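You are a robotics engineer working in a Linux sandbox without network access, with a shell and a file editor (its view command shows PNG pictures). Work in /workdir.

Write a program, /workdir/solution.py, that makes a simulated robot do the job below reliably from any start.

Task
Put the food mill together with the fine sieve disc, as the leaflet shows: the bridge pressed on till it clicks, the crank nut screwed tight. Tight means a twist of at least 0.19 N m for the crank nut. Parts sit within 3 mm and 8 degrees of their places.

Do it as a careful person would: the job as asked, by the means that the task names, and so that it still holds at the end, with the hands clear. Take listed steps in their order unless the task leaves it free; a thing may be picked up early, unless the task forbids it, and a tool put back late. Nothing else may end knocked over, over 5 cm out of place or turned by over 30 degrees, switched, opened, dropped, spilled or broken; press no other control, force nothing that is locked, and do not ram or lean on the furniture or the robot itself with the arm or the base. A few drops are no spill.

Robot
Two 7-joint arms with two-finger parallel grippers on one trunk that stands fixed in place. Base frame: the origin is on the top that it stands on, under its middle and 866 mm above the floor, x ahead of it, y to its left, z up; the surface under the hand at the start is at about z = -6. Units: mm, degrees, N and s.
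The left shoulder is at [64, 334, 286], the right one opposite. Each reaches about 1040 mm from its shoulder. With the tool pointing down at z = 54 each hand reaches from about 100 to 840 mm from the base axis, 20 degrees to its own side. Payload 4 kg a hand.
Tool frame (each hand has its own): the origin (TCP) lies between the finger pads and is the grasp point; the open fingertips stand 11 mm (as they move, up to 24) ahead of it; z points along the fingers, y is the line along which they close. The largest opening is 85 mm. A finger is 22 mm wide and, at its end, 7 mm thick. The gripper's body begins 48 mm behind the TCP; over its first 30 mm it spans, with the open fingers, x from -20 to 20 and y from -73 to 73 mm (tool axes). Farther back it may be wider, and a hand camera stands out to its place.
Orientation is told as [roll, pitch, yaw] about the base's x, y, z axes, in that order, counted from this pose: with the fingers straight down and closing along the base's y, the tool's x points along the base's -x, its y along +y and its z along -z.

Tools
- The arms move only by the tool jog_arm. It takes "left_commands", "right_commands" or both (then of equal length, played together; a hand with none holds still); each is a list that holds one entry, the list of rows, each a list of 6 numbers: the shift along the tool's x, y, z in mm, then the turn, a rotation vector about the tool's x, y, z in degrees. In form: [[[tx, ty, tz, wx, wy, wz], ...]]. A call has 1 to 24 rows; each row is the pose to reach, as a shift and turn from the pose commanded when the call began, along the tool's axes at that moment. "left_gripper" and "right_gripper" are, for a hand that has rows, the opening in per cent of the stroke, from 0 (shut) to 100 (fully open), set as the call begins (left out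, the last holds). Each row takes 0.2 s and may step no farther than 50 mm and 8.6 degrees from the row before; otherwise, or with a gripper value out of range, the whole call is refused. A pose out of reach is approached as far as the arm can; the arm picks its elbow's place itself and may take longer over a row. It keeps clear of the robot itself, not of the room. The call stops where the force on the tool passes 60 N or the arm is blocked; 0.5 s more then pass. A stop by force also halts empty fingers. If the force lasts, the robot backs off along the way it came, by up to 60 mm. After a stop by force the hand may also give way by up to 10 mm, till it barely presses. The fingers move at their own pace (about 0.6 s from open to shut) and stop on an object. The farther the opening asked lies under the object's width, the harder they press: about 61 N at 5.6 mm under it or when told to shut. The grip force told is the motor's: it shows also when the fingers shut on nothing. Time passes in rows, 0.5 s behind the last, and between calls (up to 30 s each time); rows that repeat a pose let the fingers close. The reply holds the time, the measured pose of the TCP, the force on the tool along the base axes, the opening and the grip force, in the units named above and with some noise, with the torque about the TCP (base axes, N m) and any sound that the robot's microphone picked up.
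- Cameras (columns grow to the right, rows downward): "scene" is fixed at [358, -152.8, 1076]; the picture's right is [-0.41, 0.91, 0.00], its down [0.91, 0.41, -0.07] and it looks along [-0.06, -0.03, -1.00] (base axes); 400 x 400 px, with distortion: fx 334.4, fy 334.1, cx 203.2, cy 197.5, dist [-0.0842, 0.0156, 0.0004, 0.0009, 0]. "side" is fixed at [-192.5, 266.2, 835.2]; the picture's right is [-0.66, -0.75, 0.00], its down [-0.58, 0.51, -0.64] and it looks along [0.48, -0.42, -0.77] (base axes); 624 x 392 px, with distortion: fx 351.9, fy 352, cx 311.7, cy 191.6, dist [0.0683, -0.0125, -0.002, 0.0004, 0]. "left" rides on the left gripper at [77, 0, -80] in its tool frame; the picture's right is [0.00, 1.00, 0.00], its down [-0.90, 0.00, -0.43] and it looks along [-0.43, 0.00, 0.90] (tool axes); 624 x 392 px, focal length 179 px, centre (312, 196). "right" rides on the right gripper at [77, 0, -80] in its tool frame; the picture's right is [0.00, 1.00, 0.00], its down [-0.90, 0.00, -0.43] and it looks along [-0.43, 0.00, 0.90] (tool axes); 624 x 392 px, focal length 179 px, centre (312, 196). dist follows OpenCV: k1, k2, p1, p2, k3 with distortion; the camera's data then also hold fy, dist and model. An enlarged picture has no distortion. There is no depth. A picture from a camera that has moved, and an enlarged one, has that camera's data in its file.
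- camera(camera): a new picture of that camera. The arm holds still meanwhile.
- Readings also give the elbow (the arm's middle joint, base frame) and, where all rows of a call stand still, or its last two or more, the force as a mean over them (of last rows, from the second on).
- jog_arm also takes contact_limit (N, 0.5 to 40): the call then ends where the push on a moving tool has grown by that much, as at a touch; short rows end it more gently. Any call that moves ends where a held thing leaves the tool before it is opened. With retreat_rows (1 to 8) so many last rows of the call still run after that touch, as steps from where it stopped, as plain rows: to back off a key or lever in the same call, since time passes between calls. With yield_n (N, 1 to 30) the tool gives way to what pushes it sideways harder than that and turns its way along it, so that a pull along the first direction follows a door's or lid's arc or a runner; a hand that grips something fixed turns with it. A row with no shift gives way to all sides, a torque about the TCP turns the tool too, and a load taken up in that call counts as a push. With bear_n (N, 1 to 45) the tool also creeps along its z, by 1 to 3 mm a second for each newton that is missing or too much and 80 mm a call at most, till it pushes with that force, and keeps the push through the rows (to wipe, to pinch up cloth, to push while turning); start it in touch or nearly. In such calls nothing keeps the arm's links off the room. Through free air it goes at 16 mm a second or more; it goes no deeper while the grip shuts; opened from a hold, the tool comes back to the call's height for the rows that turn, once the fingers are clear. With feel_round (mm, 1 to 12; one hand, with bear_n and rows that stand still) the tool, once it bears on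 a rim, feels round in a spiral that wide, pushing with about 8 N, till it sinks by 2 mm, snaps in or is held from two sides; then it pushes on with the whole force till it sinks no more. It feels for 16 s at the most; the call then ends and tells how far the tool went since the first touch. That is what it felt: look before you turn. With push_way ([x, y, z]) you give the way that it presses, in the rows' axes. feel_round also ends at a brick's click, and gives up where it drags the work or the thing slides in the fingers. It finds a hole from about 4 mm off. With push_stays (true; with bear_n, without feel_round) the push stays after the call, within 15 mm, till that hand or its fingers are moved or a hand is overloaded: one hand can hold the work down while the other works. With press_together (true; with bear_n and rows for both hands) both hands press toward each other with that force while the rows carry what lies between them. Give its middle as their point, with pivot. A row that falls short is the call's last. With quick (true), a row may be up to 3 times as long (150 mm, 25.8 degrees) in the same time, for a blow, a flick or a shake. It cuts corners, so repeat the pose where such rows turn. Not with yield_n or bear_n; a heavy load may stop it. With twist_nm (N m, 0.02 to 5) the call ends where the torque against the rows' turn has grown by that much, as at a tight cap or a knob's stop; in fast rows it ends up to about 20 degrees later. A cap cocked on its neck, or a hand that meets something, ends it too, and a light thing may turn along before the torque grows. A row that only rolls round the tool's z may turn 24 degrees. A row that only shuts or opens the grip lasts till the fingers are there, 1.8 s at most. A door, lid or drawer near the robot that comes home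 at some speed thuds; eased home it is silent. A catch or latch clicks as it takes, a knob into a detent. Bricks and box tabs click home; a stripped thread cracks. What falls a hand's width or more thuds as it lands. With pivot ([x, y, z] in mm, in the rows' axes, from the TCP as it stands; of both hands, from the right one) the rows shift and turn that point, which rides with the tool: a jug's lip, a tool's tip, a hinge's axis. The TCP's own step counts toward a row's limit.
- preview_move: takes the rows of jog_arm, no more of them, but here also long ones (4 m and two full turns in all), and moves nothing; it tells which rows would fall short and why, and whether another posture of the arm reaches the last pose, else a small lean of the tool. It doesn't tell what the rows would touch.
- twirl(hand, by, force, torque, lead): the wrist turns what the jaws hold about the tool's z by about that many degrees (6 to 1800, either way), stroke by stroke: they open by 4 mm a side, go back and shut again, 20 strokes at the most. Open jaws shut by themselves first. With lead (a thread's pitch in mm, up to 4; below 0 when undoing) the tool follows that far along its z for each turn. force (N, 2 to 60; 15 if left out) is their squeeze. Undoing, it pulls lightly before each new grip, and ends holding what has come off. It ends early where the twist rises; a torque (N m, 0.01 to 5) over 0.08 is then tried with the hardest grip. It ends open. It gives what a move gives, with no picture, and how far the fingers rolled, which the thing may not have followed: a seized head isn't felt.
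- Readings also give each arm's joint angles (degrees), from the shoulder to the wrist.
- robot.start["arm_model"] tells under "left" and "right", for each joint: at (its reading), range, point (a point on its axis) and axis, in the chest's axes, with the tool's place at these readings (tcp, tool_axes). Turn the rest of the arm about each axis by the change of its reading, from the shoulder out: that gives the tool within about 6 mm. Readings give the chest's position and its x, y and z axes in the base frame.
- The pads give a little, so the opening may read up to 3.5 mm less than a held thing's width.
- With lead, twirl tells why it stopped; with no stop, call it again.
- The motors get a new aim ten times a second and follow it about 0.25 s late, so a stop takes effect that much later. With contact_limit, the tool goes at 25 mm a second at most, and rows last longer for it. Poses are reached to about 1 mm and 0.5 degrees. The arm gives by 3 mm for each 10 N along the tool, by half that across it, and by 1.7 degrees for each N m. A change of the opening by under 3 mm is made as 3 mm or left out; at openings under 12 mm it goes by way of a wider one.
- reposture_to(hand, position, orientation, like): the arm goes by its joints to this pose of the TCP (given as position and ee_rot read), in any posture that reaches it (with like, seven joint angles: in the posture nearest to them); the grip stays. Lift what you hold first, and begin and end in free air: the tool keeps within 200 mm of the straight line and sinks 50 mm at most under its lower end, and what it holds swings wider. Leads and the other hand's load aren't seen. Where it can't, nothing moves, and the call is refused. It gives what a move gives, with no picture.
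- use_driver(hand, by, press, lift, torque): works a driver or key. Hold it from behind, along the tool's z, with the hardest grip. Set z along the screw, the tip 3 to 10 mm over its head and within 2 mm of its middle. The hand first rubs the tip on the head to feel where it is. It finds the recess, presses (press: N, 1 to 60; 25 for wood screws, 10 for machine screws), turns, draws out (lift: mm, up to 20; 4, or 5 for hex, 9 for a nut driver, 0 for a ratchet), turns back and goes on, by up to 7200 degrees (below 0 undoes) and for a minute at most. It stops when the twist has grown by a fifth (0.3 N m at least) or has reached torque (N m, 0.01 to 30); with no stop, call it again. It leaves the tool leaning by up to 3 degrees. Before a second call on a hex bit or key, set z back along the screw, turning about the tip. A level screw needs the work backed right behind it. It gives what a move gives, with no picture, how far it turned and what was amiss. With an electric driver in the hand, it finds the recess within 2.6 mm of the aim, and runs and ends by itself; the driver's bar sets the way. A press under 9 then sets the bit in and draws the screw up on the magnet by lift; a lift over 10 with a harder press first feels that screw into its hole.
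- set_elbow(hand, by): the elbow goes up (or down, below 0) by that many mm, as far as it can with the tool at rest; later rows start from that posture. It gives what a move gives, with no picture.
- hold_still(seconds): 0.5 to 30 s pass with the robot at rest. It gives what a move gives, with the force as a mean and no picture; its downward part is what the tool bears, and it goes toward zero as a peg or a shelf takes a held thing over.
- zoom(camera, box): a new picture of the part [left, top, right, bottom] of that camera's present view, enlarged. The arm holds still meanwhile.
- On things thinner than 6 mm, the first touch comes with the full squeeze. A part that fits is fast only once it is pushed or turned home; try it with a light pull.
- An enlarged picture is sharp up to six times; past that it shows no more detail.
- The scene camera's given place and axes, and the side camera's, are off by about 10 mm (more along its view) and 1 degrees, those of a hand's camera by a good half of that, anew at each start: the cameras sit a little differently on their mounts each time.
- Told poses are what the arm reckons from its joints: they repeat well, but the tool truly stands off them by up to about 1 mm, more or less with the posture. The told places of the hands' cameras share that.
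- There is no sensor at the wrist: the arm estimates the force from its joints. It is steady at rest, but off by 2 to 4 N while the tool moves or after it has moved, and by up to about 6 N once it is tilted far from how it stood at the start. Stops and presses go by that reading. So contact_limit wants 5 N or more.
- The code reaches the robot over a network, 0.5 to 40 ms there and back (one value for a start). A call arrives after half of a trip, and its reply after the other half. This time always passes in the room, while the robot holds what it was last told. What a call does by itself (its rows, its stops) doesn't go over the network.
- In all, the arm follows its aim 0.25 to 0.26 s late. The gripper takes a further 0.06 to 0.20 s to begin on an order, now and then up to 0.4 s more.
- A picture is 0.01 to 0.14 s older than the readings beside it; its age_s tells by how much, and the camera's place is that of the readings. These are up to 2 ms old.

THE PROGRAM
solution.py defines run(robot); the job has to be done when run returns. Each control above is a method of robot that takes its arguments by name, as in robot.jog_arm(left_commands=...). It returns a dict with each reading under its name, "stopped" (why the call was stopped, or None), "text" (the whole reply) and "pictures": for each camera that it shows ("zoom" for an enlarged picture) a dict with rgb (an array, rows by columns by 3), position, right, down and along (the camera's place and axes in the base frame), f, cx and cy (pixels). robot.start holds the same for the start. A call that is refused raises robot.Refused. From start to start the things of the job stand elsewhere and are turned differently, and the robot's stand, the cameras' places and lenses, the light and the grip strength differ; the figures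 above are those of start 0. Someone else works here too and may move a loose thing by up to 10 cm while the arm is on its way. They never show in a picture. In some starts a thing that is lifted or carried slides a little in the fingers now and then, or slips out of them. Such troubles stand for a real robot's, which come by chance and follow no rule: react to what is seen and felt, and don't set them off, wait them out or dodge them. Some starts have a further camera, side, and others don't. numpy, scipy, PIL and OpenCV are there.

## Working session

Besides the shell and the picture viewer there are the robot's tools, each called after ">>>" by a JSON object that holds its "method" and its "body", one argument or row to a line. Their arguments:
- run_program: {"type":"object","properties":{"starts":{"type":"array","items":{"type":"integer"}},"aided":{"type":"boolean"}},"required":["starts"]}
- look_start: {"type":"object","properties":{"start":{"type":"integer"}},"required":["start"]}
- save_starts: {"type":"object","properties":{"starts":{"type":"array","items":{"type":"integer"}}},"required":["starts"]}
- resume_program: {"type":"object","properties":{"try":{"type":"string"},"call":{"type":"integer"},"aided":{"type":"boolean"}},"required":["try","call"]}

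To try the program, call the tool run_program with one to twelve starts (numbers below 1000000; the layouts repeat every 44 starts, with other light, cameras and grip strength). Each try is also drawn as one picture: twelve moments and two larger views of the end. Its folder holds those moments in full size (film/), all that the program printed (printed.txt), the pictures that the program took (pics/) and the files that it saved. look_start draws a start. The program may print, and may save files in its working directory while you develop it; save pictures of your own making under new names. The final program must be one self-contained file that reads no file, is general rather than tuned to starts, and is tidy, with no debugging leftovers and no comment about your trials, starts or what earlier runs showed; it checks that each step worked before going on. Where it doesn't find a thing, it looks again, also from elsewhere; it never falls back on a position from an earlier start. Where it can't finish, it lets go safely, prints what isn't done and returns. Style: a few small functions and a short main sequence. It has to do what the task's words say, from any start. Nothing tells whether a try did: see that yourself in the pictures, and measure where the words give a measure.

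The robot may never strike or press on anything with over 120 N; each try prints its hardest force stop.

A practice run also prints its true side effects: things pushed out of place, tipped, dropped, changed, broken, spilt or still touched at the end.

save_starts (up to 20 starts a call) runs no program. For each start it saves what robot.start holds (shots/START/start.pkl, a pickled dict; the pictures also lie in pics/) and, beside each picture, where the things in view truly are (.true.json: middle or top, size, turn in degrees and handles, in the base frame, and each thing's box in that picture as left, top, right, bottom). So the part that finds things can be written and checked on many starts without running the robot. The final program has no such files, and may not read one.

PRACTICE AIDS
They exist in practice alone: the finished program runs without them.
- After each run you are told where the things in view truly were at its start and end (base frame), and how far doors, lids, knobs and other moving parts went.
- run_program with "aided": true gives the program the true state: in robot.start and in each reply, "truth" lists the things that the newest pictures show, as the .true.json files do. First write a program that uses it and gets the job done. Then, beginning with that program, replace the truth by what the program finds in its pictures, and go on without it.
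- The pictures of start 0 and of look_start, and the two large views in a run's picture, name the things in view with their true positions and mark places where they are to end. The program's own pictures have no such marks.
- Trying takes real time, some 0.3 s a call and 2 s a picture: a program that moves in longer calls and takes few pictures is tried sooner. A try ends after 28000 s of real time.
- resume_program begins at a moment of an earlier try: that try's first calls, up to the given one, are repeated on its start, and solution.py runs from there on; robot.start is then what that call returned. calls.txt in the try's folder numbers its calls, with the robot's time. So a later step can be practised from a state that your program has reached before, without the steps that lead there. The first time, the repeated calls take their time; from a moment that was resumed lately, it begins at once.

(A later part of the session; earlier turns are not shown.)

```bash
cd /workdir; cat dev/f_task.py dev/g_main.py; cat dev/dbg.py dev/dbg2.py
```

```text
# ---------------------------------------------------------------- handling the parts

CRANK_HEADING = 68  # where the crank points while the left hand holds its knob
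Plan = namedtuple('Plan', 'arm grip width goal to_seat')


def upright(place, degrees):
    return pose(place) @ turn(Z, degrees)


def seats(scene, name):
    """The poses in which a part sits right, going by the parts that are fitted."""
    pan, s = scene.at['pan'], scene.scale
    guide, height = {'crank': ('paddle', 76), 'nut': ('crank', 11)}.get(name, ('pan', 0))
    place = (*scene.at[guide][:2] @ (0, 0, height * s, 1), pan[2, 3] + PARTS[name].seat * s)
    if name == 'paddle':
        return upright(place, CRANK_HEADING - 90)[None]
    if name == 'crank':
        return upright(place, heading(scene.at['paddle']) + 90)[None]
    return upright(place, heading(pan)) @ YAWS[::12 if name == 'bridge' else 3]


def is_seated(scene, name, T, within=2.5):
    errors = np.array([as_six(inv(seat) @ T) for seat in seats(scene, name)])
    square = name not in ('bridge', 'crank') or abs(errors[:, 5]).min() < 10
    return square and norm(errors[0, :3]) < within and angle(T[:3, 2], Z) < 8


def free_spot(scene, name):
    """A plain patch of the table near a part, to set it down on."""
    shape, here = scene.shapes[name], scene.focus
    view, = scene.look_over(here)
    spots = np.mgrid[-120:121:8, -120:121:8, :1].reshape(3, -1).T + (*here[:2], scene.table + BOARD / 2)
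    room = view.sample(view.apart.min(0), spots).clip(max=shape.radius + 15) * view.frames(spots)
    crowded = norm((spots - scene.at['pan'][:3, 3])[:, :2], axis=1) < 160 + shape.radius
    return spots[(room - 0.1 * norm((spots - here)[:, :2], axis=1) - 100 * crowded).argmax()]


def grips(scene, name):
    """The tool's poses in a part's frame that grip it, the widths there and how much each is disliked."""
    s, found = scene.scale, []
    for grip, pitch, lift in product(PARTS[name].grips, range(-60, 61, 15), (0, 2, 6)):
        sine = np.sin(np.radians(pitch))
        tips = pose((-5 * sine, 0, grip.tips * s + lift + 11 * abs(sine))) @ turn(Y, pitch) @ DOWN
        found += [(pose(grip.x * s * X) @ yaw @ tips @ pose(-fingertip(grip.width * s) * Z), grip.width * s,
                   lift / 2 + grip.x / 8) for yaw in grip.yaws]
    return map(np.array, zip(*found))


def has_room(scene, tool, gap, floor):
    """Whether the hand stays off the mill, the top under it and low things round about."""
    hand = hand_shape(round(gap))
    heights = apply(tool, hand.corners)[:, 2] - floor
    mill = np.vstack([apply(inv(tool) @ T, shape.points[::3]) for shape, T in scene.mill()])
    return (heights > np.where(hand.corners[:, 2] > -85, 0.5, 40)).all() and hand.distance(mill).min() > 1


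def clutter(views, tools, widths):
    """How unlike in colour the patches are that the open fingers come down on."""
    patches = np.array([apply(tool, box(11, (-half - 14, -half - 4, half + 4, half + 14), [20]))
                        for tool, half in zip(tools, widths / 2)])
    colours = [view.sample(cv2.blur(view.rgb, (5, 5)), patches) + 10.0 for view in views]
    return np.mean([unit(colour).std(1).sum(-1) for colour in colours], axis=0)


def plan(scene, name, goals, to_seat):
    """The easiest arm and grip that take a part to one of the goals, if there is any."""
    T, (holds, widths, dislike) = scene.at[name], grips(scene, name)
    floor = min(apply(T, scene.shapes[name].corners)[:, 2].min(), scene.table + BOARD)
    takes, puts = T @ holds, (goals[:, None] @ holds).reshape(-1, 4, 4)
    dislike = dislike + 15 * clutter(scene.views, takes, widths) * (name == 'nut')
    dislike = dislike + sum(8 * (takes[:, :3, 1] @ way) ** 8 for way in scene.blocked)

    def effort(arm, tools, ease, most):
        return (arm.posture(tools)[1] + arm.posture(raised(tools @ pose(-70 * Z), CLEAR_HEIGHT))[1] / 2
                + np.where(lean_of(tools) < most, (lean_of(tools) / ease) ** 2, np.inf))
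    cost = np.array([dislike + effort(arm, takes, 30, 58)
                     + effort(arm, puts, *((12, 33) if to_seat else (30, 58))).reshape(len(goals), -1) for arm in scene.arms])
    for a, g, k in zip(*np.unravel_index(cost.argsort(None)[:np.isfinite(cost).sum()], cost.shape)):
        if (has_room(scene, takes[k], widths[k], floor) and has_room(scene, takes[k], widths[k] + 14, floor)
                and has_room(scene, goals[g] @ holds[k], widths[k] + 8, scene.table + BOARD / 2)):
            return Plan(scene.arms[a], holds[k], widths[k], goals[g], to_seat)


def choose(scene, name):
    """A plan to the part's seat; failing that, one that sets it down the right way up, or the nut on its side."""
    best = plan(scene, name, seats(scene, name), True)
    for rest in scene.shapes[name].rests([Z, X] if name == 'nut' else [Z]):
        best = best or plan(scene, name, pose(free_spot(scene, name)) @ YAWS[::3] @ rest, False)
    if not best:
        raise Trouble('no hand can take it as it lies')
    return best


def check_load(arm):
    """Sees how the held part sits in the fingers now."""
    (shape, held), = arm.load
    view = arm.photo(apply(arm.tool @ held, shape.corners), 8)
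    fits = [fit([view], shape, view.tool @ held, [k] * 6) for k in (4, 12)]
    T, score = fits[int(fits[1][1] > fits[0][1] + 0.08)]
    if score < 0.4:
        raise Trouble('it does not sit right in the fingers')
    arm.load = [(shape, inv(view.tool) @ T)]


def pick(scene, name, plan):
    arm = plan.arm
    arm.grip(plan.width + 14)
    arm.travel(scene.at[name] @ plan.grip @ pose(-70 * Z))
    if not scene.still_there(arm, name):
        raise Trouble('it has been moved')
    target = scene.at[name] @ plan.grip
    arm.move(target, step=5, contact_limit=8)
    if not arm.is_at(target, 2.5):
        scene.blocked.append(target[:3, 1])
        raise Trouble('something is in the way of the fingers')
    arm.shut_on(plan.width)
    arm.load = [(scene.shapes[name], inv(plan.grip))]
    arm.move(pose(30 * Z) @ arm.tool, step=5)
    check_load(arm)


def let_go(arm):
    arm.load = []
    arm.grip(min(arm.gap + 9, OPEN))
    if arm.tool[2, 3] < CLEAR_HEIGHT:
        arm.move(arm.tool @ pose(-60 * Z), step=10)


def carrying(arm, goal, height):
    """The tool's pose that holds the load at a height over its goal."""
    return pose(height * Z) @ goal @ inv(arm.load[0][1])


def set_down(scene, name, arm, goal):
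    arm.travel(carrying(arm, goal, 40))
    arm.move(carrying(arm, goal, -15), step=3, contact_limit=6)
    scene.at[name] = arm.tool @ arm.load[0][1]
    let_go(arm)


def lower(arm, goal, entry):
    """Lowers the load into its seat, feeling for the way in if it lands on an edge; tells how high it stays."""
    for height in sorted({entry + 3, min(entry + 3, 14)}, reverse=True):
        for _ in range(3):
            if arm.is_at(carrying(arm, goal, height), 0.6) or arm.move(carrying(arm, goal, height), 3, contact_limit=6):
                break
    arm.move(carrying(arm, goal, -3), step=1.5, contact_limit=6)
    for _ in range(3):
        high = (arm.tool - carrying(arm, goal, 0))[2, 3]
        if high < 2.5:
            break
        arm.jog(np.zeros((4, 6)), bear_n=8, feel_round=3, push_way=(-arm.tool[2, :3]).tolist())
    return high


def hover(scene, arm, hold):
    """Goes high over a pose that is given in the pan's frame, and follows the pan if it has been moved."""
    arm.travel(raised(scene.at['pan'] @ hold, CLEAR_HEIGHT))
    if not scene.still_there(arm, 'pan'):
        scene.focus = scene.at['pan'][:3, 3]
        scene.find('pan')
        arm.travel(raised(scene.at['pan'] @ hold, CLEAR_HEIGHT))


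def insert(scene, name, plan):
    arm, seat, entry = plan.arm, inv(scene.at['pan']) @ plan.goal, PARTS[name].entry * scene.scale
    hover(scene, arm, carrying(arm, seat, 0))
    for _ in range(4):
        check_load(arm)
        arm.move(carrying(arm, scene.at['pan'] @ seat, entry + 12), step=10, contact_limit=10)
        check_load(arm)
        scene.still_there(arm, 'pan')
        scene.at[name] = scene.at['pan'] @ seat
        if abs(lower(arm, scene.at[name], entry)) < 2.5:
            return let_go(arm)
        arm.move(carrying(arm, scene.at['pan'] @ seat, entry + 12), step=5)
    raise Trouble('it does not go into its seat')


def review(scene, name):
    """Looks at the mill from two sides and checks that the part is where it should be."""
    views = scene.look(apply(scene.at['pan'], lathe((95, 0), (50, -72))), 2)
    for part in ['pan'] + ['paddle'] * (name == 'bridge') + ['crank'] * (name == 'nut') + [name]:
        others = scene.mill(part) + [(scene.shapes[name], scene.at[name])]
        T, score = fit(views, scene.shapes[part], scene.at[part], leeway(part, 4, 1.5, 1 if part == 'disc' else 8), others)
        if score < 0.5:
            raise Trouble(f'the {PARTS[part].title} is not where it should be')
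        scene.record(part, T)


def clear_hands(scene):
    """Sets down what a hand still holds, opens the fingers and lifts the hands off the work."""
    for arm in sorted(scene.arms, key=lambda a: -len(a.load)):
        if arm.load:
            name, = (name for name, shape in scene.shapes.items() if shape is arm.load[0][0])
            spot = upright(free_spot(scene, name), heading(arm.tool @ arm.load[0][1]))
            goals = spot @ YAWS @ scene.shapes[name].rests([Z])[0]
            set_down(scene, name, arm, goals[arm.posture(carrying(arm, goals, 0))[1].argmin()])
        elif arm.tool[2, 3] < LOOK_HEIGHT - 10:
            scene.focus = arm.tool[:3, 3]
            let_go(arm)
        arm.rise()


# ---------------------------------------------------------------- the steps of the job

TIGHT = 0.29  # N m, with a margin over the 0.19 that is asked
THREAD_PITCH = 1.0
STROKE = 135  # the wrist rolls this far to either side


def put_on(scene, name):
    for _ in range(3):
        scene.find(name)
        scene.focus = scene.at[name][:3, 3]
        if is_seated(scene, name, scene.at[name]):
            break
        plan = choose(scene, name)
        pick(scene, name, plan)
        if plan.to_seat:
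            insert(scene, name, plan)
            break
        set_down(scene, name, plan.arm, plan.goal)
    else:
        raise Trouble('it cannot be turned the right way up')
    review(scene, name)
    scene.fitted.append(name)
    scene.blocked = []


def press_bridge(scene):
    """Presses on both red pads, harder each time, till the bridge clicks."""
    if any(arm.clicks for arm in scene.arms):
        return
    holds = YAWS[6::12] @ pose((fingertip(OPEN) + 3) * Z) @ DOWN
    arm, hold = min(product(scene.arms, holds),
                    key=lambda way: way[0].posture(scene.at['pan'] @ way[1][None])[1][0] + way[0].is_at(way[0].berth))
    arm.grip(OPEN)
    hover(scene, arm, hold)
    arm.move(scene.at['pan'] @ pose(20 * Z) @ hold, step=5, contact_limit=8)
    if not arm.move(scene.at['pan'] @ hold, step=2, contact_limit=6):
        raise Trouble('the fingers did not meet the bridge')
    for force in (12, 18, 25, 35, 45):
        arm.jog(np.zeros((8, 6)), bear_n=force)
        if arm.clicks:
            return let_go(arm)
    raise Trouble('the bridge did not click')


def cage_knob(scene):
    """Sets the left fingers loosely round the crank's knob, from the side; gives the force that they read idle."""
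    arm, width, crank = scene.left, 22 * scene.scale, scene.at['crank']
    knob = upright(crank[:3] @ enlarged(scene.scale) @ (64, 0, 32, 1), heading(crank))
    holds = np.array([knob @ turn(Y, lean) @ DOWN @ turn(Z, 180) @ pose(-12 * Z) for lean in (65, 60, 55)])
    hold = holds[(arm.posture(holds)[1] + [0, 2, 5]).argmin()]
    arm.grip(width + 20)
    arm.travel(hold @ pose(-50 * Z))
    if arm.move(hold, step=5, contact_limit=10):
        raise Trouble('something is in the way of the fingers')
    arm.shut_on(width)
    arm.grip(arm.gap + 3.5)
    return np.array(scene.robot.hold_still(seconds=1)['left_mean force'])


def twist_on_knob(scene, idle):
    """The twist on the nut in N m, from the force with which the knob leans on the left fingers."""
    lever = 0.064 * scene.scale * scene.at['crank'][:3, 0]
    return np.cross(scene.right.reply['left_contact_force'] - idle, lever)[2]


def over_nut(scene, wrist):
    """The right hand's pose round the nut, its fingertips clear of the crank, with the wrist at that roll."""
    place = np.r_[scene.at['nut'][:2, 3], scene.at['pan'][2, 3] + 21 * scene.scale + 4.5 + fingertip(26)]
    x, y, _ = place - scene.right.shoulder
    return upright(place, np.degrees(np.arctan2(y, x)) + wrist + 180) @ DOWN


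def grip_nut(scene, wrist):
    arm, width = scene.right, 27 * scene.scale
    arm.grip(width + 12)
    if norm((arm.tool - over_nut(scene, wrist))[:3, 3]) > 10:
        arm.travel(pose(50 * Z) @ over_nut(scene, wrist), alone=False)
        if not scene.still_there(arm, 'nut') or arm.move(over_nut(scene, wrist), step=4, contact_limit=8):
            raise Trouble('the nut is not where it was')
    else:
        arm.sweep(over_nut(scene, wrist))
    arm.shut_on(width)


def roll(arm, degrees):
    """Rolls the hand clockwise, following the thread."""
    angles = np.linspace(0, degrees, int(abs(degrees) / 8) + 2)[1:]
    arm.jog([(0, 0, THREAD_PITCH * a / 360, 0, 0, a) for a in angles], twist_nm=0.5)


def stroke(scene, idle):
    """Turns the nut by one stroke of the wrist; tells after how many degrees it was tight, if it was."""
    grip_nut(scene, STROKE)
    turned = twist = 0
    while turned < 2 * STROKE - 5:
        roll(scene.right, min(45 if twist < 0.08 else 20 if twist < 0.2 else 7, 2 * STROKE - turned))
        turned, twist = STROKE - scene.right.polar(scene.right.tool)[6], twist_on_knob(scene, idle)
        if twist > TIGHT:
            return turned
    return np.inf


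def point_crank(scene, degrees, within):
    """Turns the crank to a heading by the nut, which takes it along."""
    for _ in range(4):
        miss = heading(turn(Z, -degrees) @ scene.at['crank'])
        if abs(miss) < within:
            return
        grip_nut(scene, miss / 2)
        roll(scene.right, miss)
        let_go(scene.right)
        for name in ('paddle', 'crank'):
            scene.at[name] = scene.at[name] @ turn(Z, -miss)
        review(scene, 'nut')
    raise Trouble('the crank does not follow')


def tighten_nut(scene):
    """Holds the crank and turns the nut till it is tight at once on two fresh grips in a row."""
    point_crank(scene, CRANK_HEADING, 12)
    idle, strokes = cage_knob(scene), [np.inf]
    while max(strokes[-2:]) > 35:
        if len(strokes) > 20:
            raise Trouble('the nut does not get tight')
        strokes.append(stroke(scene, idle))
    for arm in (scene.right, scene.left):
        let_go(arm)
    scene.at['nut'] = pose((*scene.at['nut'][:2, 3], scene.at['pan'][2, 3] + 21 * scene.scale))
    scene.at['crank'] = upright(scene.at['crank'][:3, 3], heading(scene.at['crank']))
    review(scene, 'nut')


STEPS = [('find the pan', get_bearings),
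         ('put in the fine sieve disc', partial(put_on, name='disc')),
         ('put in the paddle', partial(put_on, name='paddle')),
         ('put on the bridge', partial(put_on, name='bridge')),
         ('press the bridge till it clicks', press_bridge),
         ('put on the crank', partial(put_on, name='crank')),
         ('put on the crank nut', partial(put_on, name='nut')),
         ('screw the crank nut tight', tighten_nut),
         ('turn the crank away from the handle', lambda scene: point_crank(scene, heading(scene.at['pan']) + 90, 5))]


def attempt(scene, title, step, tries=6):
    """Tries a step till it works, freeing the hands after each trouble; tells whether it did."""
    for _ in range(tries):
        try:
            step(scene)
            return True
        except (Trouble, scene.robot.Refused) as trouble:
            print(f'{title}: {trouble}')
            with suppress(Trouble, scene.robot.Refused):
                clear_hands(scene)
    return False


def run(robot):
    scene, to_do = Scene(robot), list(STEPS)
    while to_do and attempt(scene, *to_do[0]):
        del to_do[0]
    attempt(scene, 'take the hands away', lambda scene: [arm.park() for arm in scene.arms])
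    print('Not done: ' + '; '.join(title for title, _ in to_do) if to_do else 'The food mill is put together.')

# ---- debugging aids (dev only)
import pickle, time
np.set_printoptions(precision=2, suppress=True, linewidth=200)
DATA=[]; LAST={}
def show(A,tag=''):
    r=LAST['reply']
    extra=[l for l in r['text'].split('\n') if not l.startswith(('left_','right_','chest','time_s')) and 'joints allow' not in l]
    print('  ',tag,A.side[0],r['time_s'],A.tool[:3,3],r[A.side+'_ee_rot'],'w',A.gap,r[A.side+'_gripper_force'],'F',A.force,*extra)
def truth(r): return {t['name']:t for t in r.get('truth',[])}
def overlay(view,items,name):
    im=view.rgb[...,::-1].copy()
    for shape,T,others in items:
        _,s,a=view.outline(shape,T,others); m=abs(view.misses(s,a,2.5))<1.5
        for q,o in zip(np.round(s).astype(int),m): cv2.circle(im,(int(q[0]),int(q[1])),0,(0,255,0) if o else (255,0,255),-1)
    im=im[::-1,::-1].copy()
    if name:
        LAST['n']=LAST.get('n',0)+1; cv2.imwrite('ov%03d_%s.png'%(LAST['n'],name),im)
    return im
def resumed(robot):
    st=robot.hold_still(seconds=0.5); st['pictures']={}
    for k in ('left','right'): st['pictures'].update(robot.camera(camera=k)['pictures'])
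    class Rb:
        start=st
        def __getattr__(self,n): return getattr(robot,n)
    rb=Rb(); return Arm(rb,'left'),Arm(rb,'right')
def snapshot(A,name,box=(200,130,424,270)):
    v=A.zoom(box); overlay(v,[],name)
def tr(robot,names=('crank nut','mill crank','mill paddle','food mill pan'),cam='right'):
    t=truth(robot.camera(camera=cam)); print('      TR',*[(n[-5:],t[n]['centre'],t[n]['yaw'],t[n].get('tilt')) for n in names if n in t])
class Ears:
    def __init__(s,r): s.r=r; s.start=r.start; s.Refused=r.Refused
    def __getattr__(s,n):
        def f(**k):
            o=getattr(s.r,n)(**k)
            for l in o['text'].split('\n'):
                if 'heard' in l or 'reach' in l: print('   >>>',n,o.get('time_s'),l[:150])
            return o
        return f

_note=Arm.note
def _n(self,reply): LAST['reply']=reply; return _note(self,reply)
Arm.note=_n
_rep=Arm.reposture
def _r(self,T):
    if T is self.berth: return _rep(self,T)
    print('   REPOSTURE',self.side,'from',self.polar(self.tool),'to',self.polar(T),'joints',self.joints,'want',self.posture(T[None])); show(self); _rep(self,T)
Arm.reposture=_r

# ---- tracing (dev only)
import traceback
def fmt(T): return '%s up%s h%.1f'%(T[:3,3].round(1),(T[:2,2]*57.3).round(1) if T[2,2]>.9 else T[:3,2].round(2),heading(T))
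def now(): return '[%5.0f #%d]'%(LAST['reply']['time_s'],LAST.get('calls',0))
def nameof(shape): return next((k for k,v in LAST['scene'].shapes.items() if v is shape),'?')
def wrap(owner,name,after=None,before=None):
    f=owner[name] if isinstance(owner,dict) else getattr(owner,name)
    def g(*a,**k):
        if before: before(*a,**k)
        r=f(*a,**k)
        if after: after(r,*a,**k)
        return r
    if isinstance(owner,dict): owner[name]=g
    else: setattr(owner,name,g)
G_=globals()
class Count:
    def __init__(s,r): s.r=r; s.start=r.start; s.Refused=r.Refused
    def __getattr__(s,n):
        def f(**k):
            LAST['calls']=LAST.get('calls',0)+1
            o=getattr(s.r,n)(**k)
            for l in o['text'].split('\n'):
                if 'heard' in l or 'reach' in l or ('stopped' in l and 'as much as was asked' not in l) or 'feel_round' in k and not l.startswith(('left_','right_','chest','time_s')): print('   >>>',now(),n,k.get('bear_n',''),l[:170])
            if o.get('truth'): LAST['truth']={**LAST.get('truth',{}),**truth(o)}
            return o
        return f
def _scene(r,self,robot): LAST['scene']=self
wrap(Scene,'__init__',_scene)
def _view(r,v,arm,picture):
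    v.no=LAST.get('calls',0); sc=LAST.get('scene')
    if sc:
        with open('views.pkl','ab') as f: pickle.dump(dict(no=v.no,side=arm.side,gap=arm.gap,mount=arm.mount,load=[(nameof(s),T) for s,T in arm.load],scale=sc.scale,at=dict(sc.at),fitted=list(sc.fitted),by=[x.name for x in traceback.extract_stack()[-9:] if x.name!='g']),f)
wrap(View,'__init__',_view)
def _fit(r,views,shape,T,spread,others=()):
    by=[x.name for x in traceback.extract_stack()[:-1] if x.name not in('g','<listcomp>')][-1]
    LAST['fit']=(views,shape,r,others)
    if by in('sightings','<genexpr>') or by=='check_load' and spread[0]>4 and r[1]<LAST['sc']+.05: return
    LAST['sc']=r[1]
    print('   fit',now(),by,nameof(shape),'%.2f'%r[1],fmt(r[0]),'d',as_six(inv(T)@r[0]).round(1))
    if by!='review' or nameof(shape) not in LAST['scene'].fitted[:-1]:
        cv2.imwrite('ov%03d_%s_%s.jpg'%(views[-1].no,by,nameof(shape)),np.hstack([overlay(v,[(shape,r[0],others)],None) for v in views]))
wrap(G_,'fit',_fit)
wrap(Scene,'sightings',lambda r,s,n,views,t:print(now(),'sightings',n,len(views),t,[np.int32(T[:3,3]).tolist() for T in r]))
wrap(Scene,'measure',lambda r,s,n,g:print(now(),'measure',n,r,*([[round(float(blackness(v,LAST['fit'][2][0][:3]@(0,0,7,1))),2) for v in LAST['fit'][0]]] if n=='nut' else [[count_holes(v,LAST['fit'][2][0],s.shapes[n].radius) for v in LAST['fit'][0]]] if n=='disc' else [])))
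wrap(Scene,'calibrate',lambda r,s,a,f,g:print(now(),'calibrate',a.side,r,'scale %.3f'%s.scale,'table %.1f'%s.table,'mount',as_six(inv(a.told_mount)@a.mount),fmt(s.at['pan']) if r else '',np.array([match([v],hand_shape(v.gap),v.tool) for v in f])))
wrap(G_,'plan',lambda r,s,n,goals,ts:print(now(),'plan',n,ts,r and (r.arm.side,r.grip[:3,3].round(1),'lean %.0f/%.0f'%(lean_of(s.at[n]@r.grip),lean_of(r.goal@r.grip)),fmt(r.goal))))
wrap(G_,'pick',lambda r,s,n,p:print(now(),'picked',n,p.arm.gap,'of %.1f'%p.width,'slid',as_six(p.grip@p.arm.load[0][1]).round(1)))
wrap(G_,'lower',lambda r,a,goal,e:print(now(),'lowered %.1f'%r,'off',as_six(inv(goal)@a.tool@a.load[0][1]).round(1),'F',a.force))
class Dummy: pass
wrap(G_,'attempt',lambda r,s,t,*a:(print(now(),'STEP',t,r),_view(0,Dummy(),s.right,0)))
wrap(G_,'roll',lambda r,a,d:LAST.__setitem__('rolls',LAST.get('rolls',[])+['%.0f%s'%(a.polar(a.tool)[6],'!' if a.reply['stopped'] else '')]))
wrap(G_,'twist_on_knob',lambda r,s,i:LAST['rolls'].append(':%.3f '%r))
wrap(G_,'stroke',lambda r,s,i:print(now(),'stroke',r,''.join(LAST.pop('rolls')),s.right.tool[:3,3],s.right.force))
wrap(G_,'grip_nut',lambda r,s,x:print(now(),'grip_nut',s.right.gap,s.right.tool[:3,3],s.right.force,s.right.joints[6]))
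wrap(G_,'cage_knob',lambda r,s:print(now(),'caged',s.left.gap,'lean %.0f'%lean_of(s.left.tool),s.left.joints,r))
def _tr(self,*a): print(now(),'TROUBLE',*a,[x.name for x in traceback.extract_stack()[-9:-1] if x.name!='g']); Exception.__init__(self,*a)
Trouble.__init__=_tr
if 'run' in G_:
    _run=run
    def run(robot):
        t0=time.process_time(); _run(Count(robot)); print('cpu %.0f'%(time.process_time()-t0))
```

```bash
cd /workdir; ls runs; cat runs/024_start0/printed.txt | cut -c1-330
```

```text
004_start0
005_start34
006_start34
007_start13
007_start34
007_start39
007_start7
008_start23
009_start23
010_start23
011_start23
012_start23
013_start23
014_start23
015_start23
016_start23
017_start23
018_start23
019_start23
020_start23
021_start0
021_start35
022_start0
023_start0
024_start0
[  546 #293] caged 25.3 lean 65 [ -0.9  53.3 -13.5 101.4 -59.4  65.4 -30.8] [-0.26  1.18 -1.44]
   fit [  557 #298] still_there nut 0.86 [389.4 -62.5 115.3] up[0.1 0. ] h145.6 d [ 1.5 -0.5 -0.2  0.1 -0.   1.6]
[  563 #301] grip_nut 24.8 [389.6 -62.  138.3] [ 0.3 -2.3  1.7] 142.1
[  574 #307] stroke inf 90:0.019 45:0.011 0:0.017 -45:0.019 -90:0.022 -135:0.022  [389.4 -62.4 137.4] [0.2 0.1 1.2]
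[  586 #312] grip_nut 25.5 [389.1 -62.6 137.9] [ 1.6 -2.7  1.2] 141.4
[  596 #318] stroke inf 90:0.017 45:0.013 -0:0.019 -45:0.030 -90:0.022 -135:0.025  [389.2 -62.5 137.3] [ 0.3 -1.   1.2]
[  608 #323] grip_nut 26.0 [388.8 -62.9 138.5] [ 1.4 -1.4 -0.8] 141.9
[  619 #329] stroke inf 90:0.019 45:0.016 -0:0.025 -45:0.017 -90:0.028 -135:0.025  [389.  -63.  137.9] [-1.5 -2.7  1.7]
[  631 #334] grip_nut 26.5 [389.2 -63.  138.5] [2.4 1.3 1.2] 141.9
[  642 #340] stroke inf 90:0.016 45:0.021 -0:0.027 -45:0.032 -90:0.013 -135:0.019  [389.2 -62.8 138. ] [1.1 1.1 2.7]
[  654 #345] grip_nut 26.9 [389.5 -62.3 138.2] [-0.4 -1.6  1.2] 141.7
[  664 #351] stroke inf 90:0.032 45:0.021 -1:0.029 -45:0.035 -90:0.018 -135:0.026  [388.6 -62.8 137.1] [-1.1 -2.7  2.7]
[  677 #356] grip_nut 26.9 [389.2 -62.2 137.9] [ 1.  -0.4  1.6] 141.9
[  688 #362] stroke inf 90:0.031 45:0.039 -0:0.020 -45:0.020 -90:0.026 -135:0.023  [388.7 -61.9 137. ] [ 1.5 -0.9  1.4]
[  700 #367] grip_nut 26.9 [388.6 -62.5 137.7] [ 1.5 -1.   0. ] 141.5
[  711 #373] stroke inf 90:0.027 45:0.019 -0:0.017 -45:0.024 -90:0.014 -135:0.103  [388.4 -62.3 137.1] [-0.7 -4.8  1.5]
[  722 #378] grip_nut 26.9 [389.  -62.2 138.6] [ 1.5 -0.6  0.8] 141.9
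[  728 #384] stroke 92.95426831710637 90:0.188 70:0.243 63:0.240 56:0.226 49:0.262 42:0.297  [388.7 -61.4 138.2] [-0.1  1.   0.7]
[  735 #388] grip_nut 26.9 [389.2 -62.3 138.5] [ 2.5 -1.   0.7] 142.4
[  741 #394] stroke 79.48333583612524 90:0.249 84:0.274 77:0.280 69:0.272 63:0.286 56:0.310  [387.8 -60.9 138.5] [-2.1  1.2  2.6]
[  748 #398] grip_nut 24.8 [389.3 -62.3 137.7] [ 0.8  0.3 -0.1] 142.1
[  750 #399] stroke 44.375866490051365 91:0.396  [386.9 -59.8 138. ] [-3.1  2.6 -0.4]
[  757 #403] grip_nut 26.5 [392.7 -64.9 138.6] [0.2 0.8 1.4] 141.6
   >>> [  757 #404] jog_arm  stopped in row 4 (right hand): the torque grew by the amount asked; the commanded pose is now the measured one
   >>> [  759 #405] jog_arm  stopped in row 3 (right hand): the torque grew by the amount asked; the commanded pose is now the measured one
   >>> [  760 #406] jog_arm  stopped in row 3 (right hand): the torque grew by the amount asked; the commanded pose is now the measured one
   >>> [  761 #407] jog_arm  stopped in row 4 (right hand): the torque grew by the amount asked; the commanded pose is now the measured one
[  764 #408] stroke 100.90644757199122 111!:0.126 101!:0.065 92!:0.028 78!:0.002 34:0.643  [373.2 -48.9 144.3] [-9.9  0.4  8.3]
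   fit [  771 #413] still_there nut 0.05 [384.5 -60.4 115.1] up[ 0. -0.] h148.2 d [ 5.2  1.  -0.3 -0.   0.   2.6]
[  771 #413] TROUBLE the nut is not where it was ['run', 'attempt', 'tighten_nut', 'stroke', 'grip_nut']
screw the crank nut tight: the nut is not where it was
[  793 #425] TROUBLE something is in the way of the fingers ['<module>', 'run', 'run', 'attempt', 'tighten_nut', 'cage_knob']
screw the crank nut tight: something is in the way of the fingers
[  806 #434] TROUBLE the fingers missed it ['run', 'run', 'attempt', 'tighten_nut', 'cage_knob', 'shut_on']
screw the crank nut tight: the fingers missed it
[  820 #443] TROUBLE the fingers missed it ['run', 'run', 'attempt', 'tighten_nut', 'cage_knob', 'shut_on']
screw the crank nut tight: the fingers missed it
[  825 #446] STEP screw the crank nut tight False
FAILED screw the crank nut tight
cpu 1
```

```bash
cd /workdir; cat runs/022_start0/printed.txt | cut -c1-200
```

```text
   REPOSTURE left from [ -45.14  560.6   111.9    -0.1    -0.1     0.   -134.96] to [ 41.19 318.9   84.     0.     0.     0.   -41.19] joints [ 45.3  37.9   0.9  35.5  -0.5 106.5 135.4] want (array([[
    l 0.0 [455.4 -67.4 397.9] [-0.1, -0.1, -0.1] w 85.1 0.2 F [0. 0. 0.]
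   REPOSTURE right from [ -14.09  372.92   91.8     0.     -0.      0.   -165.81] to [-41.19 318.9   84.     0.     0.     0.    41.19] joints [  44.5   16.9   79.6   86.4  -16.6   90.4 -145.4] want (
    r 10.5 [ 421.7 -420.8  377.8] [0.0, 0.0, 0.1] w 85.1 0.1 F [0. 0. 0.]
[   67 #47] sightings pan 10 45 [[390, -63, 90]]
   fit [   92 #57] calibrate pan 0.72 [388.3 -63.5  90.8] up[-0.  0.] h-80.8 d [ 0.1 -1.8  0.1 -0.  -0.   0.4]
[   92 #57] calibrate right True scale 0.964 table -7.1 mount [ 2.84  2.57  4.97 -0.33 -0.01 -0.14] [389.1 -63.7  89.6] up[-0.  0.] h-81.1 [np.float64(0.95), np.float64(1.0), np.float64(0.99)]
   fit [  122 #69] calibrate pan 0.85 [389.9 -64.1  90.6] up[-0.  0.] h-81.2 d [ 0.5  0.7  1.  -0.   0.  -0.1]
[  122 #69] calibrate left True scale 0.967 table -8.0 mount [ -2.37   2.93 -10.25   0.74   0.29  -0.1 ] [390.3 -64.1  89. ] up[-0.  0.] h-81.2 [np.float64(0.98), np.float64(1.0), np.float64(0.95)]
[  122 #69] sightings disc 10 45 [[167, 180, 4]]
   fit [  145 #76] measure disc 0.91 [168.3 179.8   3.6] up[-0.1  0.1] h-163.5 d [ 0.  -0.   0.  -0.  -0.  -1.1]
[  145 #76] measure disc True [np.int64(367), np.int64(359)]
[  145 #76] plan disc True ('right', array([ 0. , -0. , 28.8]), 'lean 0/0', '[390.3 -64.1  19.3] up[0. 0.] h53.8')
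   fit [  161 #83] still_there disc 0.68 [167.9 179.6   3.9] up[-0.1  0.2] h-164.2 d [ 0.4  0.1  0.3  0.1 -0.  -0.6]
   fit [  170 #88] check_load disc 0.82 [167.4 179.5  35.1] up[-0.  -0.1] h-167.2 d [ 0.   0.   1.3 -0.  -0.1 -3.1]
   fit [  170 #88] check_load disc 0.82 [167.4 179.5  35.1] up[-0.  -0.1] h-166.2 d [ 0.   0.   1.3 -0.  -0.  -2.1]
[  170 #88] picked disc 21.2 of 21.3 slid [ 0.   0.   1.3 -0.  -0.1 -3.1]
   fit [  178 #92] check_load disc 0.72 [390.  -64.1 181.9] up[ 0.1 -0.1] h55.5 d [-0.   0.  -0.  -0.  -0.1  1.6]
   fit [  178 #92] check_load disc 0.72 [390.  -64.1 181.9] up[ 0.1 -0.1] h55.5 d [-0.   0.  -0.  -0.  -0.1  1.6]
   fit [  178 #93] still_there pan 0.90 [388.4 -63.3  89. ] up[-0.  -0.1] h-81.0 d [-1.  -1.7  0.1  0.1  0.1  0.1]
   fit [  185 #95] check_load disc 0.83 [388. -63.  51.] up[-0.1 -0.1] h53.2 d [-0.  -0.   0.  -0.   0.  -0.8]
   fit [  185 #95] check_load disc 0.82 [388. -63.  51.] up[-0.1 -0.1] h51.2 d [-0.  -0.   0.  -0.   0.  -2.9]
   fit [  185 #96] still_there pan 0.83 [388.  -63.3  89.6] up[-0.2 -0. ] h-80.8 d [-0.1 -0.4  0.6  0.1 -0.1  0.2]
[  192 #99] lowered 0.1 off [ 0.7 -0.3  0.1  0.  -0.1  0.1] F [ 1.3 -0.4  1.4]
   fit [  208 #110] review pan 0.85 [388.8 -63.5  89.4] up[-0.1  0. ] h-81.1 d [ 0.3  0.7 -0.2 -0.  -0.  -0.3]
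   fit [  208 #110] review disc 0.81 [389.3 -63.7  21.1] up[-0.5  0.2] h58.3 d [ 0.3 -1.1  1.2 -0.4 -0.   4.1]
[  208 #110] REVIEWED disc
[  208 #110] sightings paddle 10 45 [[338, -277, 11], [186, 180, 22], [164, 169, 18], [146, 188, 22]]
   fit [  232 #117] measure paddle 0.90 [ 338.4 -278.7   11.7] up[-18.4   9.2] h-50.1 d [ 0.  0.  0.  0. -0.  0.]
[  232 #117] measure paddle True
[  232 #117] plan paddle True ('right', array([ 2.5,  4.3, 57.1]), 'lean 13/15', '[388.8 -63.5  35.2] up[0. 0.] h-22.0')
   fit [  238 #121] still_there paddle 0.91 [ 338.1 -278.5   11.9] up[-18.4   9.1] h-50.1 d [-0.2  0.   0.3  0.1  0.  -0. ]
   fit [  247 #126] check_load paddle 0.80 [ 338.8 -277.9   41.7] up[-18.7   9. ] h-51.0 d [-0.4 -0.3 -0.1  0.1  0.3 -0.5]
   fit [  247 #126] check_load paddle 0.80 [ 338.8 -277.9   41.7] up[-18.7   9. ] h-50.9 d [-0.4 -0.3 -0.   0.   0.3 -0.5]
[  247 #126] picked paddle 14.5 of 14.5 slid [-0.4 -0.3 -0.1  0.1  0.3 -0.5]
   fit [  252 #130] check_load paddle 0.79 [388.8 -64.1 153.2] up[-0.4 -0.1] h-22.0 d [ 0.1 -0.1 -0.1  0.1 -0.1  0.1]
   fit [  252 #130] check_load paddle 0.79 [388.8 -64.1 153.2] up[-0.4 -0.1] h-22.0 d [ 0.1 -0.1 -0.1  0.1 -0.1  0.1]
   fit [  252 #131] still_there pan 0.87 [388.2 -63.8  89.5] up[-0.2 -0.1] h-81.0 d [ 0.2 -0.6  0.1  0.1  0.1  0.1]
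   fit [  257 #133] check_load paddle 0.78 [386.7 -64.4  62.4] up[1.3 1.3] h-19.1 d [-0.4 -0.8 -0.9 -1.5  0.8  2.4]
   fit [  257 #133] check_load paddle 0.78 [386.7 -64.4  62.4] up[1.4 1.3] h-19.0 d [-0.4 -0.8 -0.9 -1.6  0.8  2.5]
   fit [  257 #134] still_there pan 0.85 [388.3 -63.8  89.9] up[-0.2 -0.1] h-80.9 d [0.  0.1 0.5 0.1 0.  0.1]
[  266 #140] lowered -0.1 off [ 0.2  0.3 -0.1 -0.2  0.3  0.1] F [-0.7 -0.8  1.9]
   fit [  282 #151] review pan 0.83 [388.7 -63.4  89.2] up[-0.2 -0.1] h-81.1 d [-0.3  0.5 -0.7 -0.  -0.  -0.3]
   fit [  282 #151] review disc 0.81 [389.1 -63.4  20.1] up[ 1.8 -2. ] h63.0 d [-0.   0.3 -0.9  3.1 -0.7  4.7]
   fit [  282 #151] review paddle 0.83 [389.3 -63.5  35.6] up[-0.1  0. ] h-21.4 d [ 0.7  0.6 -0.2 -0.1 -0.   0.4]
[  282 #151] REVIEWED paddle
[  282 #151] sightings bridge 10 45 [[470, -334, 14], [322, -80, 13]]
   fit [  307 #158] measure bridge 0.89 [ 470.5 -335.    14.7] up[-1.6 -0.4] h100.4 d [ 0.  -0.  -0.  -0.1  0.   0. ]
[  307 #158] measure bridge True
[  307 #158] plan bridge True ('right', array([ 0., -0., 19.]), 'lean 2/0', '[388.7 -63.4  89.2] up[0. 0.] h98.9')
   fit [  313 #162] still_there bridge 0.98 [ 470.4 -335.5   15. ] up[-1.5 -0.4] h100.4 d [-0.5  0.1  0.3  0.1  0.   0. ]
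   fit [  322 #167] check_load bridge 0.94 [ 470.6 -335.7   45.4] up[1.5 0.2] h100.5 d [-0.7  0.2  0.   3.1 -0.1 -0.1]
   fit [  322 #167] check_load bridge 0.94 [ 470.6 -335.7   45.4] up[1.5 0.2] h100.5 d [-0.7  0.2  0.   3.1 -0.1 -0.1]
[  322 #167] picked bridge 24.8 of 25.1 slid [-0.7  0.2  0.   3.1 -0.1 -0.1]
   fit [  327 #171] check_load bridge 0.92 [389.3 -64.9 191. ] up[-1.5 -0.4] h98.6 d [-0.  -0.2  0.2 -1.7  0.1 -0.1]
   fit [  327 #171] check_load bridge 0.92 [389.4 -64.9 191. ] up[-1.8 -0.5] h98.6 d [-0.  -0.3  0.2 -2.   0.1 -0.1]
   fit [  327 #172] still_there pan 0.93 [388.7 -63.9  89.2] up[-0.2 -0.1] h-81.0 d [ 0.5 -0.2 -0.   0.   0.   0.2]
   fit [  331 #174] check_load bridge 0.94 [388.9 -63.9 130.4] up[2.8 0.5] h99.2 d [-0.   0.4 -0.1  3.4 -0.1  0.1]
   fit [  331 #174] check_load bridge 0.93 [389.  -63.9 130.4] up[1.7 0.3] h99.2 d [-0.   0.3 -0.1  2.3 -0.1  0.1]
   fit [  331 #175] still_there pan 0.92 [388.7 -64.   89.3] up[-0.2 -0. ] h-81.0 d [ 0.1 -0.   0.1 -0.  -0.1  0. ]
[  341 #182] lowered 1.5 off [ 0.3  0.   1.5  0.6 -0.3  0.1] F [ 3.  -1.5  4.2]
   >>> [  344 #184] jog_arm heard: snap
   fit [  361 #195] review pan 0.93 [388.9 -63.4  89.3] up[-0.2 -0. ] h-80.8 d [-0.6  0.3 -0.  -0.  -0.   0.1]
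   fit [  361 #195] review disc 0.85 [389.2 -63.2  20. ] up[-0.2  0.5] h61.9 d [ 0.1  0.1 -0.1 -2.9  1.3 -1.4]
   fit [  361 #195] review paddle 0.78 [389.5 -63.6  35.7] up[ 0.  -0.2] h-20.8 d [ 0.  -0.1  0.   0.2  0.2  0.3]
   fit [  361 #195] review bridge 0.91 [389.  -63.2  89.4] up[-0.8  0.2] h99.3 d [ 0.7 -0.5  0.2 -0.7  0.3  0.2]
[  361 #195] REVIEWED bridge
[  361 #195] sightings crank 10 45 [[384, -383, 13], [318, -82, 9], [276, -75, 10], [391, 572, 39]]
   fit [  387 #202] measure crank 0.80 [ 385.2 -384.2   13.6] up[-0.1  0.2] h-79.5 d [ 0. -0. -0. -0. -0.  0.]
[  387 #202] measure crank True
[  387 #202] plan crank True ('right', array([ 0. , -0. , 24.4]), 'lean 0/0', '[389.5 -63.8  98.9] up[0. 0.] h69.2')
   fit [  395 #206] still_there crank 0.95 [ 384.7 -383.1   13.7] up[-0.   0.1] h-79.6 d [-1.2 -0.3  0.1 -0.1  0.1 -0. ]
   fit [  404 #211] check_load crank 0.90 [ 385.8 -382.8   43.9] up[ 0.1 -0.2] h-78.6 d [ 0.5 -0.1  0.1 -0.2  0.2  0.6]
   fit [  404 #211] check_load crank 0.90 [ 385.8 -382.8   43.9] up[ 0.1 -0.2] h-78.6 d [ 0.5 -0.1  0.1 -0.2  0.2  0.6]
[  404 #211] picked crank 23.2 of 23.2 slid [ 0.5 -0.1  0.1 -0.2  0.2  0.6]
   fit [  412 #215] check_load crank 0.87 [389.6 -64.  185.6] up[ 0.1 -0.3] h69.3 d [ 0.1  0.1 -0.1  0.4 -0.2  0.1]
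   fit [  412 #215] check_load crank 0.87 [389.6 -63.9 185.7] up[-0.1 -0.3] h69.2 d [ 0.1  0.1 -0.   0.3 -0.2  0. ]
   fit [  412 #216] still_there pan 0.95 [388.6 -63.7  89.1] up[-0.2 -0. ] h-81.0 d [ 0.3 -0.3 -0.2 -0.1  0.  -0.1]
   fit [  416 #218] check_load crank 0.84 [388.3 -65.  130.4] up[1.9 3.5] h68.7 d [-0.4 -0.   0.3  0.3  4.  -0.2]
   fit [  416 #218] check_load crank 0.84 [388.3 -65.  130.4] up[1.9 3.5] h68.7 d [-0.4 -0.   0.3  0.3  4.  -0.2]
   fit [  416 #219] still_there pan 0.93 [388.4 -63.9  89.3] up[-0.1 -0. ] h-81.0 d [ 0.2 -0.2  0.3 -0.1  0.  -0. ]
[  424 #224] lowered 0.7 off [ 0.2 -0.4  0.7  0.2  0.1 -0.2] F [ 1.8 -0.7  2.5]
   fit [  438 #235] review pan 0.92 [389.  -63.5  89.1] up[-0. -0.] h-80.9 d [-0.4  0.6 -0.2 -0.   0.   0.1]
   fit [  438 #235] review disc 0.75 [390.2 -62.4  21.4] up[-5.8 -6.2] h60.9 d [ 1.2 -0.6  1.5 -1.8 -8.6 -1. ]
   fit [  438 #235] review paddle 0.82 [389.1 -63.7  35.6] up[0.3 0.4] h-22.6 d [-0.2 -0.2  0.1 -0.5 -0.2 -1.7]
   fit [  438 #235] review bridge 0.92 [389.  -63.3  89.5] up[-1.6  0.1] h99.3 d [-0.1  0.1  0.3 -1.   0.1  0.1]
   fit [  438 #235] review crank 0.81 [389.  -63.8 101.1] up[5.9 2.6] h67.8 d [ 0.5  0.3  2.1  4.4  4.6 -1.4]
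[  438 #235] REVIEWED crank
[  438 #235] sightings nut 10 45 [[317, -265, -1], [259, -470, -1], [580, -146, -1], [377, -392, -1]]
   fit [  450 #241] measure nut 0.13 [ 313.3 -292.2    2.6] up[0.88 0.47 0.02] h-59.8 d [ 2.  -3.3 -0.3  0.6  2.3 -2.7]
[  450 #241] measure nut False [-0.31, -0.26]
   fit [  467 #247] measure nut 0.69 [ 262.3 -473.7    5.4] up[-0.8 -0.3] h-1.8 d [-0.   0.1 -0.   0.4  0.1  0.8]
[  467 #247] measure nut True [0.98, 0.91]
[  467 #247] plan nut True ('right', array([ 4.7, -1.3, 28.2]), 'lean 14/15', '[390.1 -63.3 115. ] up[0. 0.] h144.1')
   fit [  481 #251] still_there nut 0.72 [ 261.1 -473.1    5.4] up[-0.8 -0.3] h0.0 d [-1.2  0.6 -0.   0.   0.1  1.8]
   fit [  490 #256] check_load nut 0.70 [ 260.8 -472.3   35. ] up[ 0.3 -0.1] h-0.7 d [-0.2  0.  -0.8 -0.4  0.9 -0.9]
   fit [  490 #256] check_load nut 0.70 [ 260.8 -472.3   35. ] up[ 0.3 -0.1] h5.6 d [-0.2  0.  -0.8 -0.4  0.9  5.4]
[  490 #256] picked nut 26.5 of 26.1 slid [-0.2  0.  -0.8 -0.4  0.9 -0.9]
   fit [  499 #261] check_load nut 0.65 [390.3 -63.3 181.1] up[-0.   0.1] h147.7 d [ 0.1 -0.1  0.   0.1  0.1  3.7]
   fit [  499 #261] check_load nut 0.65 [390.4 -63.4 181. ] up[-0.   0.1] h146.6 d [ 0.1 -0.1 -0.   0.1  0.1  2.6]
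   fit [  499 #262] still_there pan 0.90 [389.2 -63.9  89.4] up[-0.  -0.1] h-80.9 d [ 0.5  0.1  0.2 -0.   0.1  0. ]
   fit [  502 #264] check_load nut 0.65 [390.6 -63.9 131.3] up[-0.1 -0.3] h146.4 d [-0.   0.  -0.   0.1 -0.   2.3]
   fit [  502 #264] check_load nut 0.65 [390.6 -63.9 131.3] up[-0.1 -0.3] h147.2 d [-0.   0.  -0.   0.1 -0.   3.1]
   fit [  502 #265] still_there pan 0.91 [389.2 -64.   89.6] up[ 0.  -0.1] h-80.9 d [ 0.1 -0.   0.3 -0.  -0.  -0. ]
[  508 #269] lowered -0.5 off [ 0.2 -0.1 -0.5 -0.2  0.1 -0.1] F [ 2.9 -1.3  2.3]
   fit [  524 #280] review pan 0.89 [389.  -63.3  88.9] up[ 0. -0.] h-80.9 d [-0.7 -0.1 -0.7 -0.  -0.   0.1]
   fit [  524 #280] review disc 0.80 [389.6 -61.8  22.7] up[-2.1 -5.1] h61.2 d [0.4 0.6 1.6 2.7 2.7 0.3]
   fit [  524 #280] review paddle 0.96 [389.  -62.5  34.4] up[-0.5 -0.9] h-23.5 d [-0.4  0.9 -1.   1.5 -0.2 -1. ]
   fit [  524 #280] review bridge 0.94 [388.7 -63.2  88.9] up[1.6 0.6] h99.3 d [-0.   0.3 -0.4  3.1 -0.1 -0.1]
   fit [  524 #280] review crank 0.80 [388.8 -62.4  98.9] up[5.2 1. ] h67.0 d [ 1.2  0.5 -1.9 -0.1 -1.8 -0.8]
   fit [  524 #280] review nut 0.76 [389.  -62.8 115.7] up[0.8 0.9] h140.2 d [ 1.6 -0.1  0.2  1.2 -0.  -3.9]
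[  524 #280] REVIEWED nut
cpu 102
```

View /workdir/start0/pics/000_scene.png

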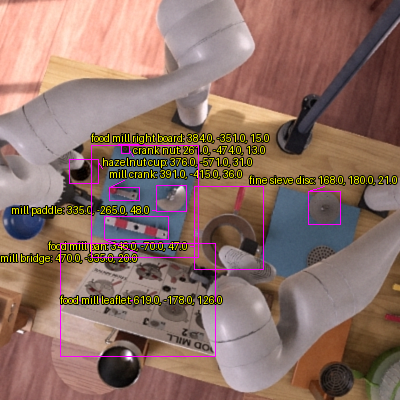

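```bash
cd /workdir; ls runs/024_start0; sed -n '385,410p' runs/024_start0/calls.txt | cut -c1-420; head -5 runs/024_start0/calls.txt | cut -c1-300
```

```text
calls.txt
film
film.png
ov298_still_there_nut.jpg
ov413_still_there_nut.jpg
pics
printed.txt
solution.py
views.pkl
385 729.6 s jog_arm
386 732.5 s jog_arm
387 734.0 s jog_arm
388 735.3 s jog_arm
389 737.4 s jog_arm
390 738.1 s jog_arm
391 738.9 s jog_arm
392 739.6 s jog_arm
393 740.3 s jog_arm
394 741.0 s jog_arm
395 742.3 s jog_arm
396 744.8 s jog_arm
397 746.1 s jog_arm
398 747.6 s jog_arm
399 750.5 s jog_arm
400 752.5 s jog_arm
401 754.2 s jog_arm
402 755.5 s jog_arm
403 757.0 s jog_arm
404 759.0 s jog_arm
405 760.0 s jog_arm
406 761.1 s jog_arm
407 762.3 s jog_arm
408 764.4 s jog_arm
409 765.7 s jog_arm
410 767.2 s jog_arm
1 5.5 s reposture_to
2 7.4 s jog_arm
3 7.4 s zoom
4 8.9 s jog_arm
5 9.0 s zoom
```

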